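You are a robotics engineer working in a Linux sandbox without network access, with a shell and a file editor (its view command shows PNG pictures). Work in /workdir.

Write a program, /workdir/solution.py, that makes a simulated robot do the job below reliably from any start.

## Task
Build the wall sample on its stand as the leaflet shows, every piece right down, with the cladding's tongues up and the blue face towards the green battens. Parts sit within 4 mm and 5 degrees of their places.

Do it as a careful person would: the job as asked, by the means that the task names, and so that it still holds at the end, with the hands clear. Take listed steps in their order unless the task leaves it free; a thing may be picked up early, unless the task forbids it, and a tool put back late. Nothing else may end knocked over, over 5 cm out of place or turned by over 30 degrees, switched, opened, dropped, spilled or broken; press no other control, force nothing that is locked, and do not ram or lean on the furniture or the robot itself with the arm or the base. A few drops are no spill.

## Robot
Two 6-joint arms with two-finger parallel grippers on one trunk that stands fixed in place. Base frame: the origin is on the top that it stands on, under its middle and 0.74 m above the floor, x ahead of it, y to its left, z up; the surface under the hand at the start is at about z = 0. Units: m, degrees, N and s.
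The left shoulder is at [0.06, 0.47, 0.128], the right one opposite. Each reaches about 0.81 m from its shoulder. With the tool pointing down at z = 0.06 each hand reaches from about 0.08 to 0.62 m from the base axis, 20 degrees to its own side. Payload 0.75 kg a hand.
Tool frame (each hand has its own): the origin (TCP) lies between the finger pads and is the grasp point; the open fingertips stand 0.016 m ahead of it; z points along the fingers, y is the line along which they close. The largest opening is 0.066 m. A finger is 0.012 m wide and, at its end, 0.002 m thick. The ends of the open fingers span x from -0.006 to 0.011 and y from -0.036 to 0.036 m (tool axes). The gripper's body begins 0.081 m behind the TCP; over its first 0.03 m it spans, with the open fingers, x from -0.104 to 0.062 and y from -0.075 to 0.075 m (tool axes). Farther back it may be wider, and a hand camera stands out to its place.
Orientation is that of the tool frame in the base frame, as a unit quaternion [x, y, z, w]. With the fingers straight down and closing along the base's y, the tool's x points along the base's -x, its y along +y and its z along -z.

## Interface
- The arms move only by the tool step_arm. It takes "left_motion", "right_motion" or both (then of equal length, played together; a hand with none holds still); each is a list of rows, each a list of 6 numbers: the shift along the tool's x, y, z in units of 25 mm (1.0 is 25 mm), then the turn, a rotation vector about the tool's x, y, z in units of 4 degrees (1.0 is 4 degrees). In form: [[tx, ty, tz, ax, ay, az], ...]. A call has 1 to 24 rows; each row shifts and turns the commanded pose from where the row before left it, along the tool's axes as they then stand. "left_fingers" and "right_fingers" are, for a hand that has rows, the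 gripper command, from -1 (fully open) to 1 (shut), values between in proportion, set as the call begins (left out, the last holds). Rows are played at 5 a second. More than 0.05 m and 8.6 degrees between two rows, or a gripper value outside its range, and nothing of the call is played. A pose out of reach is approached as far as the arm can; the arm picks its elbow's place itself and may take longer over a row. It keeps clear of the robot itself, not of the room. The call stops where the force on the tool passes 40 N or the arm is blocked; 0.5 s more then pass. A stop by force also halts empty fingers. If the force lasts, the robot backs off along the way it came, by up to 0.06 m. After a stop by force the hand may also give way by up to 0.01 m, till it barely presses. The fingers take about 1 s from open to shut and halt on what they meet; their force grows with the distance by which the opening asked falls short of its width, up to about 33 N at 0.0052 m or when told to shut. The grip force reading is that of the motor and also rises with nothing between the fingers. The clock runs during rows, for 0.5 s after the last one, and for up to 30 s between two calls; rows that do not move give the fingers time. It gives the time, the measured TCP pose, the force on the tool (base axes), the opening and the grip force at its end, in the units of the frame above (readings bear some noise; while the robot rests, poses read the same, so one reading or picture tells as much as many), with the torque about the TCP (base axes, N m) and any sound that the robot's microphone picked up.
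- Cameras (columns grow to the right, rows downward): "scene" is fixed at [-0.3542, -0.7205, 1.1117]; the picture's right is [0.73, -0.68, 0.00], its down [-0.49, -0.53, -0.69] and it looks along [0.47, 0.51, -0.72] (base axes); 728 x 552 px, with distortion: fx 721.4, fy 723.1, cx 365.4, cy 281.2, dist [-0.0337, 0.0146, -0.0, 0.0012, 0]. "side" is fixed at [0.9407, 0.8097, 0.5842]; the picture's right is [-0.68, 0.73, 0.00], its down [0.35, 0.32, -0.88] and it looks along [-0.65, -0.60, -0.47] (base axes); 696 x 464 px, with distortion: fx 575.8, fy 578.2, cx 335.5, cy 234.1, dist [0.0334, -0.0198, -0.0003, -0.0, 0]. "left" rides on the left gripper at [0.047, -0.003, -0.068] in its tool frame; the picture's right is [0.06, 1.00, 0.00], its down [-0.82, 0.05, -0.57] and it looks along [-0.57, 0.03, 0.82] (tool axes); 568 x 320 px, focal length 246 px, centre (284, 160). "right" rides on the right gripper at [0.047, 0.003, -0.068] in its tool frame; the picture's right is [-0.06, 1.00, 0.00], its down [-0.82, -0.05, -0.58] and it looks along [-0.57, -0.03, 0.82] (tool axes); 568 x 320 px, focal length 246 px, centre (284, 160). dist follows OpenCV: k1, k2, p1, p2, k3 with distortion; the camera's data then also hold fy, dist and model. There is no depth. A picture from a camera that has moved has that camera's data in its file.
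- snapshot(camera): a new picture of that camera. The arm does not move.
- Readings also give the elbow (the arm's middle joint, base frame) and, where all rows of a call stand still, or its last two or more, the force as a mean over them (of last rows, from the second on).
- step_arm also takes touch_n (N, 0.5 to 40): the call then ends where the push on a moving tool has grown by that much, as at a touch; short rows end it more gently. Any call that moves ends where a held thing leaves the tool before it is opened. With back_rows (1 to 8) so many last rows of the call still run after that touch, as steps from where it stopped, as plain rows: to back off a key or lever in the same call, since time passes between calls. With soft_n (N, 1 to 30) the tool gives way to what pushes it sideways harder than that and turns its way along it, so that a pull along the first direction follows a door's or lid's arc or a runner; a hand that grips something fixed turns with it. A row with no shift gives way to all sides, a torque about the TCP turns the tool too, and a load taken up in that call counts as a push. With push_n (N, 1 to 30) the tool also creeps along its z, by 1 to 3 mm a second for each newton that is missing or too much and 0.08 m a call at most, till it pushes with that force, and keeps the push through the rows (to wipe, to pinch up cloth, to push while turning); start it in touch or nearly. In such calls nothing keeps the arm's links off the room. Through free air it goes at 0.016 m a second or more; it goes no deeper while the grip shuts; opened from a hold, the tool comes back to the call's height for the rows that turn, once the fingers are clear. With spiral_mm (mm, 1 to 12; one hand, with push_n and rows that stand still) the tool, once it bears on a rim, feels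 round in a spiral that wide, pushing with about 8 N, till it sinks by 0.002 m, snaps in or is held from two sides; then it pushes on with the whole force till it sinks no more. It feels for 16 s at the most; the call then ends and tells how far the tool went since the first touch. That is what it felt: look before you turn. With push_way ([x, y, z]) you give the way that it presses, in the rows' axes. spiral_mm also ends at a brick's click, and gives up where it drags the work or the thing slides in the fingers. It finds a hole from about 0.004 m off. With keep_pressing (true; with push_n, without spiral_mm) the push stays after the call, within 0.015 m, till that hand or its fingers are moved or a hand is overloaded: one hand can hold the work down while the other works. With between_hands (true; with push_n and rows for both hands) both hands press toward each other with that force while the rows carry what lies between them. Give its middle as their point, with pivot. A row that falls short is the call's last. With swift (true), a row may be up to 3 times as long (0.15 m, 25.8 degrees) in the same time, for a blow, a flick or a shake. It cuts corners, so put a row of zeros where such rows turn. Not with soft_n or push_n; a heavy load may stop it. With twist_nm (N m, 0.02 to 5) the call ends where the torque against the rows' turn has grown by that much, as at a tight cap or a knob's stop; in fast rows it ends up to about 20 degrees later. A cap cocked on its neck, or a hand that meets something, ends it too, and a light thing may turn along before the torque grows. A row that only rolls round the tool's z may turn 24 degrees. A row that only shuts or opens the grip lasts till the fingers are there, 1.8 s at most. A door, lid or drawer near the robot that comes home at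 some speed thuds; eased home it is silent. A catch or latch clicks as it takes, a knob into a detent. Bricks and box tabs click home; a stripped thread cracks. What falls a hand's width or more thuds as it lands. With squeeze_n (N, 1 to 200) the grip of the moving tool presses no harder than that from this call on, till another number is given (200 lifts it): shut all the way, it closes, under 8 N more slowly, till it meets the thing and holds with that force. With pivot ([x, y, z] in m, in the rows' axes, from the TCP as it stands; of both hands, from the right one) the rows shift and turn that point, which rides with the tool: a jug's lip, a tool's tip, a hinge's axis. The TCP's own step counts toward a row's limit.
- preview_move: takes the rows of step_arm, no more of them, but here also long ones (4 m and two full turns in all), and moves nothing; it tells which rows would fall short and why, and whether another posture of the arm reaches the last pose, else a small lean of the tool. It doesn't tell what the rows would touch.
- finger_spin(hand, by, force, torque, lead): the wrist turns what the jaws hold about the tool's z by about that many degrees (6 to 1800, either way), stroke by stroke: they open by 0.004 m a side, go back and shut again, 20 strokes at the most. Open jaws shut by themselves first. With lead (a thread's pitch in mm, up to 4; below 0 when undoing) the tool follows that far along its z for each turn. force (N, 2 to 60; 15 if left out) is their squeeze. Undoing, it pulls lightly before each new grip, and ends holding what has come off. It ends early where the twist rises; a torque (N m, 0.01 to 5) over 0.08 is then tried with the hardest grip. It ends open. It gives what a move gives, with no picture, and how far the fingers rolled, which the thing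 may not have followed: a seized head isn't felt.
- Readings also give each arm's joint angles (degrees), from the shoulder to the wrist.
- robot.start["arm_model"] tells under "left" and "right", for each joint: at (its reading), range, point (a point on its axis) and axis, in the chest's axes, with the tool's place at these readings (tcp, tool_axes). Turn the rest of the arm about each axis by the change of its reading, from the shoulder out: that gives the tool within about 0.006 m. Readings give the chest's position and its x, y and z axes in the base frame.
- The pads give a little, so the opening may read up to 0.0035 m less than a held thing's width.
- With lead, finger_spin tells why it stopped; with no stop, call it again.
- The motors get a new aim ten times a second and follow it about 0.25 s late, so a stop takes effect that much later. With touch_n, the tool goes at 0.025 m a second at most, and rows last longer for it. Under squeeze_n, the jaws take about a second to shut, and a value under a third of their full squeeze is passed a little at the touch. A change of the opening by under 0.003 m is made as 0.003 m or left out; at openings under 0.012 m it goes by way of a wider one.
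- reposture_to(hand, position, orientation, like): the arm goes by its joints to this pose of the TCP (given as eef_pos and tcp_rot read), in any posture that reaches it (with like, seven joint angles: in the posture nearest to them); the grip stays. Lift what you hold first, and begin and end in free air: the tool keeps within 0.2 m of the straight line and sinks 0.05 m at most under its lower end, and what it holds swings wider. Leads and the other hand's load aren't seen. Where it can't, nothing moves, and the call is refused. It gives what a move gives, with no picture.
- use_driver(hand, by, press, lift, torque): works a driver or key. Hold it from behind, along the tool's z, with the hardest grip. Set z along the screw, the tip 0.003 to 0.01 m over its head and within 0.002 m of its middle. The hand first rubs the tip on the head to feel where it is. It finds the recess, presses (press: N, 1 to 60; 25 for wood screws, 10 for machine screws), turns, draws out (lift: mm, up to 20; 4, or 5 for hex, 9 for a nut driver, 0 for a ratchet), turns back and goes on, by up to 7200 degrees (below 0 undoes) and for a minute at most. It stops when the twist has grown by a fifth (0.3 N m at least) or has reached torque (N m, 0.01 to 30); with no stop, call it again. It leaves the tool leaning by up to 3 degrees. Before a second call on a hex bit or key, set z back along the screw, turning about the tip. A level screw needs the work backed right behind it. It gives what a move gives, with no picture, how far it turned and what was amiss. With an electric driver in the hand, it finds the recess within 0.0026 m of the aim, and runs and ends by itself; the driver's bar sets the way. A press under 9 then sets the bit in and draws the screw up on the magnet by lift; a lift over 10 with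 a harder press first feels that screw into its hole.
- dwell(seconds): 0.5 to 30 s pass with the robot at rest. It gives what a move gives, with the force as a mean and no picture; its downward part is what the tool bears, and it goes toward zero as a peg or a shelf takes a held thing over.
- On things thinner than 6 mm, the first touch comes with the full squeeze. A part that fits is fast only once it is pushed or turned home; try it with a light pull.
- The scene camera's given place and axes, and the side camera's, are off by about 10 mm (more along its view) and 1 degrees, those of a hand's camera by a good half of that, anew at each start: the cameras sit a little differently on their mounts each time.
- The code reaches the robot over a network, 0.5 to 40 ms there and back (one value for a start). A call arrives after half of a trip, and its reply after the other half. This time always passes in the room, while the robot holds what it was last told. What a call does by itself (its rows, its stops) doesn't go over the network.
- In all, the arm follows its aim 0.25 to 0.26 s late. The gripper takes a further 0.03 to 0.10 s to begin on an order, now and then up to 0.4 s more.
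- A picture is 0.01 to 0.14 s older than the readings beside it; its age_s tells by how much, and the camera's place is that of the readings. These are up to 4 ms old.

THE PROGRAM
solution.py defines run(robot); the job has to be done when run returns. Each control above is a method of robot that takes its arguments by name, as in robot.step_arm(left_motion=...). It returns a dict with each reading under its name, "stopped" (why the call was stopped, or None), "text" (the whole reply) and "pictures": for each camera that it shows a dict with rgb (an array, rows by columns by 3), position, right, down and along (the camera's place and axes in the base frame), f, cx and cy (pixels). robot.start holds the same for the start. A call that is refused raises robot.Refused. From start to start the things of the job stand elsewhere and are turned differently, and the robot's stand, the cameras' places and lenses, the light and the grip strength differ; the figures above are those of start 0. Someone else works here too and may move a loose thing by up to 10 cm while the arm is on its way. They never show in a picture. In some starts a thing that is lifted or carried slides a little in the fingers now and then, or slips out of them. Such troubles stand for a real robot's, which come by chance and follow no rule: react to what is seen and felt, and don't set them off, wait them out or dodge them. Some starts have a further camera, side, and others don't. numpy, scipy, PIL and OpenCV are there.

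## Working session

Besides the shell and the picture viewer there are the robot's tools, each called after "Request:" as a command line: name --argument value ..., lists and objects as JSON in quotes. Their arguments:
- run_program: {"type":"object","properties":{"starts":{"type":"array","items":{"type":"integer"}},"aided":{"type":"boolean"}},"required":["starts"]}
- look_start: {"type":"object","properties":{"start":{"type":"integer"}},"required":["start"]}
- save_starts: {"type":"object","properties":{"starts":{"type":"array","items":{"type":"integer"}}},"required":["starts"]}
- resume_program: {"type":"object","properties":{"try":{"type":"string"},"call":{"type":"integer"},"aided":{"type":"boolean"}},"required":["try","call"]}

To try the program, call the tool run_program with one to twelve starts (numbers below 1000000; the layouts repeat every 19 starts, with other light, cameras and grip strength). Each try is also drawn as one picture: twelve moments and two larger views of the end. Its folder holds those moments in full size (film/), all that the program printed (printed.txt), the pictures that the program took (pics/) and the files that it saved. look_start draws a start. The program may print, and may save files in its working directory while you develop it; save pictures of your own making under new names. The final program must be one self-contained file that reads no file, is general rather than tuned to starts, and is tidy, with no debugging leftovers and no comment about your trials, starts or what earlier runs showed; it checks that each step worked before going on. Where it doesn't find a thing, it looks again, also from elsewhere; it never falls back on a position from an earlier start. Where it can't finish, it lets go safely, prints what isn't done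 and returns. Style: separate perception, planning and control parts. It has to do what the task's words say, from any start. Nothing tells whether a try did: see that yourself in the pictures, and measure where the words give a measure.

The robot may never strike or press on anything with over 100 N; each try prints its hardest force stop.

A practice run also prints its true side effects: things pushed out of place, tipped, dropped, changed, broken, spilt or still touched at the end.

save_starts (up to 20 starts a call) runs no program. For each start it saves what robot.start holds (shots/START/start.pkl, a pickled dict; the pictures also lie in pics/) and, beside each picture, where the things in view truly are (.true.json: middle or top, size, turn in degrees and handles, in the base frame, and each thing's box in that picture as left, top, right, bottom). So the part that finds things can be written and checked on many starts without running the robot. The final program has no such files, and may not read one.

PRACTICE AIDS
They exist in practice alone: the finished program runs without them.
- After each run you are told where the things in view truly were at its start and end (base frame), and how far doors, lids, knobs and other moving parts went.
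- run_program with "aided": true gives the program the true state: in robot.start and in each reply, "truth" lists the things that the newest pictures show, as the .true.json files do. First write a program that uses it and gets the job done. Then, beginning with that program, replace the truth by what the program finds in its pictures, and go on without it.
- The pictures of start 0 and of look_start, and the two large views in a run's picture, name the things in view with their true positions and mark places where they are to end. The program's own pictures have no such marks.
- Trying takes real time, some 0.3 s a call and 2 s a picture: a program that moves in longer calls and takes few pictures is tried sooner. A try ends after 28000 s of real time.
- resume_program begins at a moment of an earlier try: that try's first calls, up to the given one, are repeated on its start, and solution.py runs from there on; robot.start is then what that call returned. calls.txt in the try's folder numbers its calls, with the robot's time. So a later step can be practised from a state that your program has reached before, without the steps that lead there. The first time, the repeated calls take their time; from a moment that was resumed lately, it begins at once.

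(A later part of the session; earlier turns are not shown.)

View /workdir/tmp/a.png

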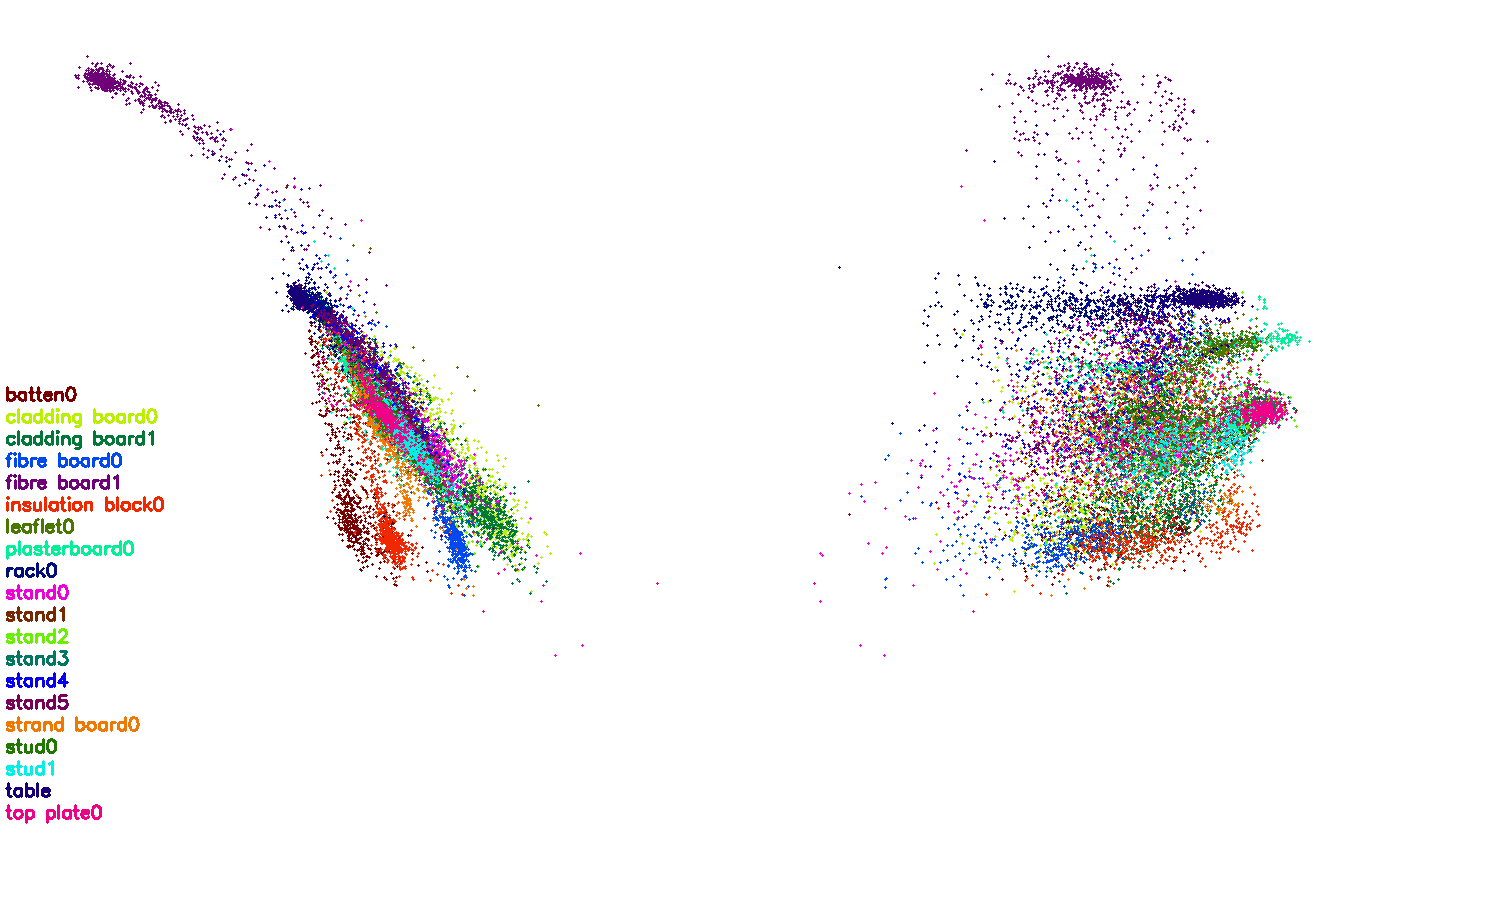

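```bash
cd /workdir && ls && wc -l src/*.py dev/*.py
```

```text
build.py
dev
pics
runs
shots
solution.py
src
start0
tmp
  237 src/10_geometry.py
   91 src/20_things.py
  134 src/30_belief.py
  190 src/35_edges.py
   75 src/55_route.py
   80 src/60_control.py
   52 dev/collect.py
   28 dev/data.py
   27 dev/kin0.py
   46 dev/kin1.py
   39 dev/off.py
    9 dev/rec.py
  807 dev/sol.py
  130 dev/vis0.py
   22 dev/x_survey.py
 1967 total
```

```bash
cd /workdir && cat src/10_geometry.py src/20_things.py
```

```text
"""Builds the wall sample on its stand, using both arms and their hand cameras.

The file has five parts:
  models      poses, boxes, the shapes of the things and the arms' kinematics
  perception  finds the things by colour, then tracks their edges and calibrates the arms on them
  planning    grasps, regrasps on the table, viewpoints and collision-free routes
  control     moves the soft joints to where they are wanted
  job         the leaflet's steps, each one checked before the next
Lengths are in metres and angles in radians; tables of dimensions are in millimetres and degrees.
"""
from dataclasses import dataclass, replace

import cv2
import numpy as np
from scipy.ndimage import maximum_filter
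from scipy.sparse.csgraph import dijkstra
from scipy.spatial.transform import Rotation

MM = 1e-3
DEG = np.pi / 180
X, Y, Z = 0, 1, 2


# ======================================================================================
# Models
# ======================================================================================

def shift(offset):
    """Poses that only translate; like turn(), it takes whole arrays."""
    offset = np.asarray(offset, float)
    pose = np.tile(np.eye(4), offset.shape[:-1] + (1, 1))
    pose[..., :3, 3] = offset
    return pose


def turn(axis, angle):
    angle = np.asarray(angle, float)
    i, j = (axis + 1) % 3, (axis + 2) % 3
    pose = np.tile(np.eye(4), angle.shape + (1, 1))
    pose[..., i, i] = pose[..., j, j] = np.cos(angle)
    pose[..., j, i] = np.sin(angle)
    pose[..., i, j] = -np.sin(angle)
    return pose


def raised(height):
    return shift(np.multiply.outer(height, [0, 0, 1]))


def inverse(pose):
    result = np.zeros_like(pose)
    result[..., :3, :3] = pose[..., :3, :3].swapaxes(-1, -2)
    result[..., :3, 3:] = -result[..., :3, :3] @ pose[..., :3, 3:]
    result[..., 3, 3] = 1
    return result


def transform(pose, points):
    return points @ pose[..., :3, :3].swapaxes(-1, -2) + pose[..., None, :3, 3]


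def pose_of(vector):
    """The pose of six numbers: a translation, then a rotation vector."""
    pose = shift(vector[:3])
    pose[:3, :3] = cv2.Rodrigues(np.array(vector[3:], float))[0]
    return pose


def vector_of(pose):
    return np.r_[pose[:3, 3], Rotation.from_matrix(pose[:3, :3]).as_rotvec()]


def adjoint(pose):
    """Turns a small motion in the axes of pose into a twist about the base origin."""
    rotation = pose[:3, :3]
    return np.block([[rotation, np.cross(pose[:3, 3], rotation.T).T], [np.zeros((3, 3)), rotation]])


def norm(vectors):
    return np.linalg.norm(vectors, axis=-1)


def spread(mm, degrees):
    """Standard deviations of a pose, along and about its three axes."""
    return np.r_[np.broadcast_to(mm, 3) * MM, np.broadcast_to(degrees, 3) * DEG]




@dataclass
class Boxes:
    """Oriented boxes: poses (..., n, 4, 4) of their middles and half sizes (n, 3)."""
    poses: np.ndarray
    halves: np.ndarray

    @staticmethod
    def of(*limits):
        """From rows of (x0, x1, y0, y1, z0, z1) in millimetres."""
        limits = np.reshape(limits, (-1, 3, 2)) * MM
        return Boxes(shift(limits.mean(2)), np.abs(limits[..., 1] - limits[..., 0]) / 2)

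    @staticmethod
    def join(groups):
        return Boxes(np.concatenate([g.poses for g in groups], -3), np.concatenate([g.halves for g in groups]))

    def __getitem__(self, which):
        return Boxes(self.poses[..., which, :, :], self.halves[which])

    def at(self, pose):
        return Boxes(pose[..., None, :, :] @ self.poses, self.halves)

    def grown(self, margin):
        return Boxes(self.poses, self.halves + margin)

    def corners(self):
        return transform(self.poses, CORNERS * self.halves[:, None])

    def bottom(self):
        depth = (np.abs(self.poses[..., 2, :3]) * self.halves).sum(-1)
        return (self.poses[..., 2, 3] - depth).min(-1)

    def top(self):
        return self.corners()[..., 2].max((-1, -2))

    def edges(self):
        pairs = [(a, b) for a in range(8) for b in range(a) if bin(a ^ b).count("1") == 1]
        return self.corners()[:, pairs].reshape(-1, 2, 3)

    def distance(self, points):
        """Signed distance of each point from the nearest box, taken along that box's axes."""
        local = transform(inverse(self.poses), points)
        return (np.abs(local) - self.halves[:, None]).max(2).min(0)

    def hide(self, eye, points):
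        """Which points the boxes hide from the eye."""
        to_local = inverse(self.poses)
        start = transform(to_local, points)
        ray = transform(to_local, eye[None]) - start
        ray[np.abs(ray) < 1e-9] = 1e-9
        middle, reach = -start / ray, self.halves[:, None] / np.abs(ray)
        enter, leave = (middle - reach).max(2), (middle + reach).min(2)
        return ((leave > np.maximum(enter, 0)) & (enter < 1)).any(0)

    def gap(self, others, enough=0.06):
        """Least separation from the other boxes (negative in overlap), for each leading index."""
        mine = self.poses.reshape(-1, len(self.halves), 4, 4)
        local = transform(inverse(others.poses), mine[..., :3, 3].reshape(-1, 3))
        rough = norm(np.maximum(np.abs(local) - others.halves[:, None], 0)).reshape(len(local), len(mine), -1)
        other, case, box = np.nonzero(rough < norm(self.halves) + enough)
        gaps = separation(inverse(others.poses)[other] @ mine[case, box], others.halves[other], self.halves[box])
        least = np.full(len(mine), enough)
        np.minimum.at(least, case, gaps)
        return least.reshape(self.poses.shape[:-3])


def separation(poses, half_a, half_b):
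    """Separating-axis distance between boxes at the origin and boxes at poses."""
    rotation, offset = poses[:, :3, :3], poses[:, :3, 3]
    size = np.abs(rotation)
    face_a = np.abs(offset) - half_a - (size * half_b[:, None]).sum(2)
    face_b = np.abs((rotation * offset[..., None]).sum(1)) - half_b - (size * half_a[..., None]).sum(1)
    i, j = [1, 2, 0], [2, 0, 1]
    across = (np.abs(offset[:, j, None] * rotation[:, i] - offset[:, i, None] * rotation[:, j])
              - half_a[:, i, None] * size[:, j] - half_a[:, j, None] * size[:, i]
              - half_b[:, None, i] * size[:, :, j] - half_b[:, None, j] * size[:, :, i])
    across = (across - 1e-6) / np.sqrt(np.maximum(1 - size ** 2, 1e-12))
    return np.maximum(np.maximum(face_a, face_b).max(1), across.max((1, 2)))


# ---- The arms ------------------------------------------------------------------------

HANDS = ("left", "right")
ELBOW = np.array([0.06, 0, 0.3])
FOREARM, WRIST_TO_TCP = 0.3, 0.2
FULL_OPENING = 0.066
JOINT_RANGE = np.array([[-61, 74.5], [-85, 66], [24, 165], [-150, 150], [15, 121], [-166, 166]]) * DEG

ARM_FOOT = Boxes.of((-100, 100, -100, 100, -128, -104), (-210, -60, -60, 60, -128, -70), (-70, 70, -70, 70, -104, 35))
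UPPER_ARM = Boxes.of((-28, 28, -45, 45, 40, 270), (-28, 90, -45, 45, 270, 330))
LOWER_ARM = Boxes.of((-32, 32, -38, 38, -25, 262))
PALM = Boxes.of((-25, 25, -75, 75, -100, -72), (25, 62, -11, 11, -92, -69), (-110, -25, -27, 27, -138, -88),
                (-35, 35, -35, 35, -230, -100))
FINGER = ((-7, 9, 4, 6, 16), (-14, 14, 11, -10, 6), (-22, 22, 19, -32, -10), (-29, 29, 26, -72, -32))
MAST = Boxes.of((-55, 48, -48, 48, 0, 90), (-120, 25, -30, 30, 90, 330), (-260, -25, -90, 90, 330, 900))


def finger_boxes(opening):
    half = opening / 2 / MM
    return Boxes.of(*[(x0, x1, side * half, side * (half + thick), z0, z1)
                      for x0, x1, thick, z0, z1 in FINGER for side in (-1, 1)])


def hand_boxes(opening):
    return Boxes.join([finger_boxes(opening), PALM])


def link_frames(shoulder, q):
    """Frames after each joint, the last one moved on to the TCP, for joint angles (..., 6)."""
    waist = shift(shoulder) @ turn(Z, q[..., 0])
    upper = waist @ turn(Y, q[..., 1])
    elbow = upper @ shift(ELBOW) @ turn(Y, q[..., 2])
    lower = elbow @ turn(Z, q[..., 3])
    wrist = lower @ raised(FOREARM) @ turn(Y, q[..., 4])
    return waist, upper, elbow, lower, wrist, wrist @ turn(Z, q[..., 5]) @ raised(WRIST_TO_TCP)


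def joint_angles(shoulder, tool):
    """Inverse kinematics, elbow up; a pose out of reach gives an elbow outside JOINT_RANGE."""
    wrist = tool[..., :3, 3] - WRIST_TO_TCP * tool[..., :3, 2] - shoulder
    upper, crook = norm(ELBOW), np.arctan2(ELBOW[0], ELBOW[2])
    bend = np.arccos(np.clip((norm(wrist) ** 2 - upper ** 2 - FOREARM ** 2) / (2 * upper * FOREARM), -1, 1))
    lean = (np.arctan2(norm(wrist[..., :2]), wrist[..., 2])
            - np.arctan2(FOREARM * np.sin(bend), upper + FOREARM * np.cos(bend)))
    waist = np.arctan2(wrist[..., 1], wrist[..., 0])
    rest = turn(Y, -lean - bend) @ turn(Z, -waist) @ tool
    return np.stack([waist, lean - crook, bend + crook, np.arctan2(rest[..., 1, 2], rest[..., 0, 2]),
                     np.arccos(np.clip(rest[..., 2, 2], -1, 1)), np.arctan2(rest[..., 2, 1], -rest[..., 2, 0])], -1)


def mirrored(hand, q):
    """The posture of this hand that mirrors a posture of the right one."""
    return q * [-1, 1, 1, -1, 1, -1] if hand == "left" else q


def read_pose(reply, hand):
    pose = shift(reply[f"{hand}_eef_pos"])
    pose[:3, :3] = Rotation.from_quat(reply[f"{hand}_tcp_rot"]).as_matrix()
    return pose


def camera_pose(picture):
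    pose = shift(picture["position"])
    pose[:3, :3] = Rotation.from_matrix(np.c_[picture["right"], picture["down"], picture["along"]]).as_matrix()
    return pose


# ---- The things ----------------------------------------------------------------------
# Each kind is drawn upright, with the origin in the middle of its underside.

TABLE, DARK, WHITE, PINE, CEDAR, WOOL, GREEN, BROWN, BLUE = range(9)

HALF_TURN = turn(Z, np.pi)
UPRIGHT = np.eye(4)
ON_FACE = [turn(Y, np.pi / 2), turn(Y, -np.pi / 2)]
ON_SIDE = [turn(X, np.pi / 2), turn(X, -np.pi / 2)]
UPSIDE_DOWN = turn(X, np.pi)


def outline(x0, x1, y0, y1, z):
    ring = np.array([(x0, y0, z), (x1, y0, z), (x1, y1, z), (x0, y1, z)]) * MM
    return np.stack([ring, np.roll(ring, 1, 0)], 1)


class Kind:
    """The shape of a thing, with what the cameras and the fingers can use of it.

    colours  one for each box
    marks    outlines of slots and holes
    rests    the ways it can lie on the table
    grips    (closing axis, width, points between the pads)
    twins    the turns about its middle that leave it as it was
    """

    def __init__(self, name, boxes, colours, marks=(), rests=(UPRIGHT,), grips=(), twins=(UPRIGHT, HALF_TURN)):
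        self.name, self.boxes, self.colours, self.grips = name, boxes, np.array(colours), grips
        self.height = boxes.top()
        self.middle = boxes.poses[0, :3, 3] * [0, 0, 1]
        self.twins = [shift(self.middle) @ twin @ shift(-self.middle) for twin in twins]
        self.rests = [self.laid(rest) for rest in rests]
        edges = np.concatenate([boxes.edges(), *marks])
        self.edges = edges[np.unique(np.c_[edges.sum(1), np.abs(edges[:, 0] - edges[:, 1])].round(5),
                                     axis=0, return_index=True)[1]]

    def laid(self, rotation):
        """The pose with this rotation that rests on z = 0 with its middle over the origin."""
        pose = rotation @ shift(-self.middle)
        return raised(-self.boxes.at(pose).bottom()) @ pose


def block(x, y, z0, z1):
    return -x / 2, x / 2, -y / 2, y / 2, z0, z1


def sheet_grips(thickness, height):
    return [(X, thickness, [(0, y, height - depth) for y in (0, -20, 20) for depth in (20, 8)])]


ALL_TWINS = (UPRIGHT, HALF_TURN, UPSIDE_DOWN, HALF_TURN @ UPSIDE_DOWN)
SHEET_RESTS = (UPRIGHT, ON_SIDE[0], ON_FACE[0])

PLASTER = Kind("plasterboard", Boxes.of(block(12.5, 152, 0, 120)), [WHITE], rests=SHEET_RESTS,
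               grips=sheet_grips(12.5, 120), twins=ALL_TWINS)
STRAND = Kind("strand board", Boxes.of(block(15, 152, 0, 157)), [PINE], rests=SHEET_RESTS,
              grips=sheet_grips(15, 157), twins=ALL_TWINS)
FIBRE = Kind("fibre board", Boxes.of((-11, 0, -76, 76, 0, 172), (0, 11, -76, 76, 0, 172)), [BROWN, BLUE],
             rests=(UPRIGHT, ON_SIDE[0], *ON_FACE), grips=sheet_grips(22, 172), twins=(UPRIGHT, UPSIDE_DOWN))
CLADDING = Kind("cladding board", Boxes.of(block(19, 152, 0, 38), block(6, 146, 38, 46)), [CEDAR, CEDAR],
                rests=(UPRIGHT, ON_FACE[0], ON_SIDE[0], UPSIDE_DOWN),
                grips=[(X, 19, [(0, y, 23) for y in (0, -20, 20, -50, 50)]), (Z, 46, [(0, y, 23) for y in (0, -50, 50)])])
BATTEN = Kind("batten", Boxes.of(block(25, 38, 0, 158)), [GREEN], rests=(UPRIGHT, ON_FACE[0], ON_SIDE[0]),
              grips=[(axis, width, [(0, 0, z) for z in (148, 138, 110)]) for axis, width in ((X, 25), (Y, 38))],
              twins=ALL_TWINS)
INSULATION = Kind("insulation block", Boxes.of(block(58, 60.5, 0, 118)), [WOOL], rests=(UPRIGHT, ON_FACE[0], ON_SIDE[0]),
                  grips=[(axis, width, [(0, 0, z) for z in (108, 85)]) for axis, width in ((X, 58), (Y, 60.5))],
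                  twins=ALL_TWINS)
STUD = Kind("stud", Boxes.of(block(58, 45, 0, 120), block(30, 16, 120, 146)), [PINE, PINE],
            rests=(UPRIGHT, ON_FACE[0], ON_SIDE[0]),
            grips=[(X, 30, [(0, 0, 140)]), (Y, 16, [(0, 0, 140)]),
                   (Y, 45, [(0, 0, 105), (0, 0, 80)]), (X, 58, [(0, 0, 105), (0, 0, 80)])])
PLATE = Kind("top plate", Boxes.of(block(58, 152, 0, 30)), [PINE],
             marks=[outline(-16, 16, 44.5 * s, 62 * s, z) for s in (-1, 1) for z in (0, 30)],
             rests=(UPRIGHT, ON_FACE[0], ON_SIDE[0]),
             grips=[(X, 58, [(0, y, 22) for y in (0, -20, 20, -45, 45)]), (Z, 30, [(0, y, 15) for y in (0, -30, 30)])],
             twins=ALL_TWINS)

STAND = Kind("stand",
             Boxes.of(block(230, 200, 0, 33.7), (-53, 5, -76, 76, 33.7, 64),
                      *[(-39, -9, 45.5 * s, 61.5 * s, 64, 80) for s in (-1, 1)],
                      *[(61.4, 87.1, 66.3 * s, 79.5 * s, 33.7, 158) for s in (-1, 1)]),
             [BROWN, PINE, PINE, PINE, WHITE, WHITE],
             marks=[outline(x0, x1, -76.6, 76.6, 33.7) for x0, x1 in ((-90.3, -76), (-72.3, -56.5), (8.5, 31.5))]
             + [outline(34.8, 60.5, 25.1 * s, 64.2 * s, 33.7) for s in (-1, 1)], twins=(UPRIGHT,))
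RACK = Kind("rack", Boxes.of(block(252, 190, 0, 24)), [DARK])
LEAFLET = Kind("leaflet", Boxes.join([Boxes.of(block(420, 2, 0, 296)).at(shift([0, -0.095, 0]) @ turn(X, -27 * DEG))]),
               [WHITE], twins=(UPRIGHT,))
```

```bash
cd /workdir && cat src/30_belief.py src/35_edges.py
```

```text
# ======================================================================================
# Perception
# ======================================================================================

class Belief:
    """One Gaussian over everything that is uncertain: arm errors and the poses of things."""

    def __init__(self):
        self.mean, self.cov = np.zeros(0), np.zeros((0, 0))

    def add(self, sigma):
        slot = len(self.mean) + np.arange(len(sigma))
        self.mean, self.cov = np.pad(self.mean, (0, len(sigma))), np.pad(self.cov, (0, len(sigma)))
        self.fade(slot, sigma)
        return slot

    def fade(self, slot, sigma, keep=0.0):
        """Keeps a share of what is known of these numbers and adds new uncertainty."""
        self.mean[slot] *= keep
        self.cov[slot] *= keep
        self.cov[:, slot] *= keep
        self.cov[slot, slot] += np.square(sigma)


class ArmModel:
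    """Where an arm and its camera truly are, given the joint angles that its motors read."""

    OFFSET = np.array([1.5, 1.2, 1.2, 2.5, 2.5, 2.5]) * DEG
    DRIFT = np.array([0.07, 0.07, 0.1, 0.12, 0.12, 0.1]) * DEG
    LOAD_FLEX = np.array([0, 0.1, 0.2, 0.2, 0.2, 0.1]) * DEG
    BASE = np.array([1.5, 1.5, 1.0]) * MM
    MOUNT = spread(5, 0.7)

    def __init__(self, start, hand, belief):
        self.hand, self.belief = hand, belief
        self.shoulder = np.add(start["arm_model"][hand]["point"][1], start["chest position"])
        self.range = np.sort(mirrored(hand, JOINT_RANGE.T), 0)
        self.nominal_mount = inverse(read_pose(start, hand)) @ camera_pose(start["pictures"][hand])
        self.offset, self.drift, self.base, self.mount = map(belief.add, (self.OFFSET, self.DRIFT, self.BASE, self.MOUNT))
        self.read(start)
        self.seen_at = self.q

    def read(self, reply):
        self.q = joint_angles(self.shoulder, read_pose(reply, self.hand))
        self.opening = reply[f"{self.hand}_gripper_width"]

    def errors(self):
        mean = self.belief.mean
        return self.shoulder + mean[self.base], mean[self.offset] + mean[self.drift]

    def frames(self, q=None):
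        shoulder, offset = self.errors()
        return link_frames(shoulder, (self.q if q is None else q) + offset)

    def pose(self, q=None):
        return self.frames(q)[-1]

    def camera_mount(self):
        return self.nominal_mount @ pose_of(self.belief.mean[self.mount])

    def solve(self, tool):
        """The joint readings at which the tool truly has this pose."""
        shoulder, offset = self.errors()
        return joint_angles(shoulder, tool) - offset

    def slack(self, q):
        """How far the nearest joint is from the end of its range."""
        return np.minimum(q - self.range[0], self.range[1] - q).min(-1)

    def links(self, q=None):
        frames = self.frames(q)
        return Boxes.join([UPPER_ARM.at(frames[1]), LOWER_ARM.at(frames[3])])

    def foot(self):
        return ARM_FOOT.at(shift(self.shoulder))

    def boxes(self):
        return Boxes.join([self.links(), hand_boxes(self.opening).at(self.pose())])

    def jacobian(self, q=None):
        """The twist of the tool for a change of each uncertain number."""
        result = np.zeros((6, len(self.belief.mean)))
        axes = [adjoint(frame)[:, 3 + axis] for frame, axis in zip(self.frames(q), (Z, Y, Y, Z, Y, Z))]
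        result[:, self.offset] = result[:, self.drift] = np.transpose(axes)
        result[:3, self.base] = np.eye(3)
        return result

    def moved_to(self, q):
        """The part of the error that depends on posture fades as the posture changes."""
        keep = np.exp(-norm(q - self.seen_at) / 0.6)
        self.belief.fade(self.drift, self.DRIFT * np.sqrt(1 - keep ** 2), keep)
        self.seen_at = q

    def load_changed(self):
        self.belief.fade(self.drift, self.LOAD_FLEX, 0.5)


class Body:
    """A thing whose pose is tracked, on the table or relative to a carrier (a hand or the stand)."""

    def __init__(self, kind, belief, pose, sigma):
        self.kind, self.belief = kind, belief
        self.slot = belief.add(sigma)
        self.put(pose, sigma)

    def put(self, pose, sigma, carrier=None, pivot=None):
        """Starts afresh from this pose; sigma holds in the axes of pivot (level at its middle if left out)."""
        if pivot is None:
            pivot = pose @ shift(self.kind.middle)
            pivot[:3, :3] = np.eye(3)
        self.carrier = carrier
        self.pivot = pivot if carrier is None else inverse(carrier.pose()) @ pivot
        self.rest = inverse(pivot) @ pose
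        self.belief.fade(self.slot, sigma)

    def frame(self):
        local = self.pivot @ pose_of(self.belief.mean[self.slot])
        return local if self.carrier is None else self.carrier.pose() @ local

    def pose(self):
        return self.frame() @ self.rest

    def boxes(self):
        return self.kind.boxes.at(self.pose())

    def jacobian(self):
        result = np.zeros((6, len(self.belief.mean))) if self.carrier is None else self.carrier.jacobian()
        result[:, self.slot] = adjoint(self.frame())
        return result

    def loosen(self, sigma):
        self.belief.fade(self.slot, sigma, 1.0)


# ---- Pictures and edges --------------------------------------------------------------

FINGER_OUTLINE = np.array([(x, y, z) for x0, x1, thick, z in ((-6.5, 8.5, 3, 17), (-23, 23, 19, -32), (-29, 29, 26, -50))
                           for x in (x0, x1) for y in (-0.3, thick)]) * MM
SAMPLE_SPACING = 8


class View:
    """A hand camera's picture, with the postures that both arms had when it was taken."""

    def __init__(self, picture, arm, other):
        self.arm, self.opening = arm, arm.opening
        self.q = joint_angles(arm.shoulder, camera_pose(picture) @ inverse(arm.nominal_mount))
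        self.robot = Boxes.join([other.boxes().grown(0.003), other.foot(), arm.foot(), arm.links(), MAST])
        self.lens = np.array([[picture["f"], 0, picture["cx"] - 0.5],
                              [0, picture.get("fy", picture["f"]), picture["cy"] - 0.5], [0, 0, 1]])
        rgb = picture["rgb"]
        if "dist" in picture:
            rgb = cv2.undistort(rgb, self.lens, np.array(picture["dist"], float))
        self.image = cv2.GaussianBlur(rgb.astype(np.float32) / 255, (0, 0), 0.5)
        self.refresh()

    def refresh(self):
        """Takes on the present calibration."""
        mount = self.arm.camera_mount()
        self.camera = self.arm.pose(self.q) @ mount
        covered = np.zeros(self.image.shape[:2], np.uint8)
        for side in (-1, 1):
            finger = (FINGER_OUTLINE + [0, self.opening / 2, 0]) * [1, side, 1]
            cv2.fillConvexPoly(covered, cv2.convexHull(self.pixels(transform(inverse(mount), finger)).astype(np.int32)), 1)
        self.usable = cv2.dilate(covered, np.ones((9, 9), np.uint8), borderType=cv2.BORDER_CONSTANT, borderValue=1) == 0

    def jacobian(self):
        result = self.arm.jacobian(self.q)
        result[:, self.arm.mount] = adjoint(self.arm.pose(self.q) @ self.arm.camera_mount())
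        return result

    def pixels(self, local):
        return (local / np.maximum(local[:, 2:], 0.005)) @ self.lens[:2].T

    def locate(self, points, occluders):
        """Pixels of points in the base frame, and which of them are in plain sight."""
        pixels = self.pixels(transform(inverse(self.camera), points))
        columns, rows = np.clip(pixels.round(), 0, np.array(self.usable.shape[::-1]) - 1).astype(int).T
        seen = self.usable[rows, columns] & ((points - self.camera[:3, 3]) @ self.camera[:3, 2] > 0.02)
        if seen.any():
            seen[seen] = ~Boxes.join([occluders, self.robot]).hide(self.camera[:3, 3], points[seen])
        return pixels, seen


@dataclass
class EdgeSamples:
    """Short pieces of a thing's edges as a view should show them."""
    pixels: np.ndarray
    along: np.ndarray   # half of each piece, in pixels
    normal: np.ndarray
    slope: np.ndarray   # pixels across the edge for a small motion of the thing, in its own axes
    weight: np.ndarray  # inverse variance of a piece that is found


def edge_samples(view, kind, pose, occluders):
    eye = transform(inverse(pose), view.camera[None, :3, 3])[0]
    rays = kind.edges - eye
    depth, focal = norm(rays), view.lens[0, 0]
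    angle = norm(rays[:, 0] / depth[:, :1] - rays[:, 1] / depth[:, 1:])
    count = np.minimum(np.round(angle * focal / SAMPLE_SPACING), 40).astype(int)
    edge = np.repeat(np.arange(len(count)), count)
    share = (np.arange(len(edge)) - (np.cumsum(count) - count)[edge] + np.array([[0.15], [0.85]])) / count[edge]
    share = share * depth[edge, 0] / (share * depth[edge, 0] + (1 - share) * depth[edge, 1])
    ends = kind.edges[edge, 0] + share[..., None] * (kind.edges[edge, 1] - kind.edges[edge, 0])

    solid = Boxes.join([occluders, kind.boxes.at(pose)]).grown(-0.3 * MM)
    pixels, seen = view.locate(transform(pose, ends.reshape(-1, 3)), solid)
    seen = seen.reshape(2, -1).all(0)
    pixels, points, edge = pixels.reshape(2, -1, 2)[:, seen], ends.mean(0)[seen], edge[seen]
    along, pixels = (pixels[1] - pixels[0]) / 2, pixels.mean(0)
    tangent = along / norm(along)[:, None]
    normal = tangent[:, ::-1] * [-1, 1]

    to_camera = inverse(view.camera) @ pose
    local = transform(to_camera, points)
    push = focal / local[:, 2:] * np.c_[normal, -(normal * local[:, :2]).sum(1) / local[:, 2]] @ to_camera[:3, :3]

    apart = pixels[None] - pixels[:, None]
    crowded = ((np.abs((apart * normal[:, None]).sum(2)) < 2.5) & (np.abs(tangent @ tangent.T) > 0.9)
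               & (np.abs((apart * tangent[:, None]).sum(2)) < 0.75 * SAMPLE_SPACING) & (edge[:, None] != edge)).any(1)
    shared = 0.2 ** 2 + (0.3 * MM * norm(push)) ** 2 + 0.6 ** 2 * crowded
    weight = 1 / (0.3 ** 2 + shared * np.bincount(edge, minlength=1)[edge])
    return EdgeSamples(pixels, along, normal, np.c_[push, np.cross(points, push)], weight)


def edge_peaks(image, samples, radius):
    """For each sample, the offsets across it and how clearly an edge lies at each of them."""
    steps = np.arange(-radius - 1, radius + 2)
    grid = (samples.pixels[:, None, None] + steps[:, None, None] * samples.normal[:, None, None]
            + np.linspace(-1, 1, 5)[:, None] * samples.along[:, None, None]).astype(np.float32)
    profile = cv2.remap(image, grid.reshape(len(grid), -1, 2), None, cv2.INTER_LINEAR, borderMode=cv2.BORDER_REPLICATE)
    profile = profile.reshape(len(grid), len(steps), 5, 3).mean(2)
    step = norm(profile[:, 2:] - profile[:, :-2])
    contrast = step / ((profile[:, 2:] + profile[:, :-2]).mean(2) / 2 + 0.15)
    before, after = np.roll(step, 1, 1), np.roll(step, -1, 1)
    peak = (step > before) & (step >= after)
    peak[:, [0, -1]] = False
    fraction = np.clip(0.5 * (after - before) / np.maximum(2 * step - after - before, 1e-6), -0.5, 0.5)
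    return steps[1:-1] + fraction, peak * contrast ** 2 / (contrast ** 2 + 0.18 ** 2)


def nearest_peaks(offsets, clarity, expected, width):
    """The peak that best fits each expected offset (..., n), and how well it does."""
    merit = clarity * np.exp(-0.5 * ((offsets - expected[..., None]) / width) ** 2)
    return offsets[np.arange(len(offsets)), merit.argmax(-1)], merit.max(-1)


def best_motion(slope, prior, offsets, clarity, weight, rng):
    """The motion that lays most samples on edges, in units of the prior's spread around its mean."""
    radius = offsets.shape[1] // 2
    reach = np.linalg.svd(slope, compute_uv=False) / np.sqrt(len(slope))
    tries = rng.normal(size=(int(min(40 * np.prod(np.maximum(reach / 1.2, 1)), 12000)), 6))
    tries[0] = 0
    if len(tries) > 40:
        steps = np.arange(2 * radius + 1)
        field = (clarity[..., None] * np.exp(-0.5 * ((steps[:, None] - steps) / 2.2) ** 2)).max(1)
        some = np.arange(0, len(slope), 1 + len(slope) // 250)
        cells = np.clip(np.rint((prior + tries) @ slope[some].T).astype(int) + radius, 0, 2 * radius)
        tries = tries[np.argsort(0.5 * (tries ** 2).sum(1) - field[some, cells].sum(1))[:40]]
    motions = prior + tries[:40 if reach[0] > 1.2 else 6]
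    for width in (2.5, 1.8, 1.3, 1.0, 1.0):
        found, merit = nearest_peaks(offsets, clarity, motions @ slope.T, width)
        pull = (merit * weight / width ** 2)[..., None] * slope
        motions = np.linalg.solve(slope.T @ pull + np.eye(6), ((pull * found[..., None]).sum(1) + prior)[..., None])[..., 0]
    return motions[np.argmax(merit.sum(1) - ((motions - prior) ** 2).sum(1))]


@dataclass
class Fit:
    """A pose that lays a thing's edges on those of pictures."""
    pose: np.ndarray
    count: int = 0                  # edge samples in sight
    quality: float = 0.0            # how well they lie on edges, from 0 to 1
    information: np.ndarray = None  # normal equations for a motion in the thing's own axes
    gradient: np.ndarray = None


def fit_pose(views, kind, expected, cov, occluders, rng):
    """Searches around the expected pose, as far as its covariance (in its own axes) allows."""
    values, axes = np.linalg.eigh(cov)
    root = axes * np.sqrt(np.maximum(values, 1e-12))
    pose = expected
    for scale in (1.0, 0.2, 0.0):
        sampled = [(view, edge_samples(view, kind, pose, occluders)) for view in views]
        sampled = [(view, samples) for view, samples in sampled if len(samples.weight)]
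        if sum(len(samples.weight) for _, samples in sampled) < 8:
            return Fit(expected)
        slope = np.concatenate([samples.slope for _, samples in sampled])
        weight = np.concatenate([samples.weight for _, samples in sampled])
        radius = int(min(4 + 2.5 * scale * np.percentile(norm(slope @ root), 90), 44))
        offsets, clarity = map(np.concatenate, zip(*[edge_peaks(view.image, samples, radius) for view, samples in sampled]))
        if scale == 1:
            pose = pose @ pose_of(root @ best_motion(slope @ root, np.zeros(6), offsets, clarity, weight, rng))
        elif scale:
            prior, motion = np.linalg.solve(root, vector_of(inverse(pose) @ expected)), np.zeros(6)
            for width in (2.0, 1.4, 1.0, 1.0):
                found, merit = nearest_peaks(offsets, clarity, slope @ root @ motion, width)
                pull = (merit * weight)[:, None] * slope @ root
                motion = np.linalg.solve(pull.T @ slope @ root + np.eye(6), pull.T @ found + prior)
            pose = pose @ pose_of(root @ motion)
    found, merit = nearest_peaks(offsets, clarity, np.zeros(len(weight)), 1.0)
    pull = (merit * weight)[:, None] * slope
    return Fit(pose, len(merit), merit.mean(), pull.T @ slope, pull.T @ found)


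def relative_jacobian(view, body):
    """The body's motion against the camera, in the body's axes, for a change of each uncertain number."""
    return adjoint(inverse(body.pose())) @ (body.jacobian() - view.jacobian())


def absorb(belief, view, body, fit):
    """Iterated Kalman update with the pose that the fit gives the body relative to the camera."""
    seen, prior = inverse(view.camera) @ fit.pose, belief.mean.copy()
    for _ in range(3):
        slope = relative_jacobian(view, body)
        camera = view.arm.pose(view.q) @ view.arm.camera_mount()
        miss = vector_of(inverse(camera @ seen) @ body.pose()) + slope @ (prior - belief.mean)
        gain = belief.cov @ slope.T @ np.linalg.inv(np.eye(6) + fit.information @ slope @ belief.cov @ slope.T)
        belief.mean = prior + gain @ (fit.gradient - fit.information @ miss)
    belief.cov -= gain @ fit.information @ slope @ belief.cov
    belief.cov = (belief.cov + belief.cov.T) / 2
    view.refresh()
```

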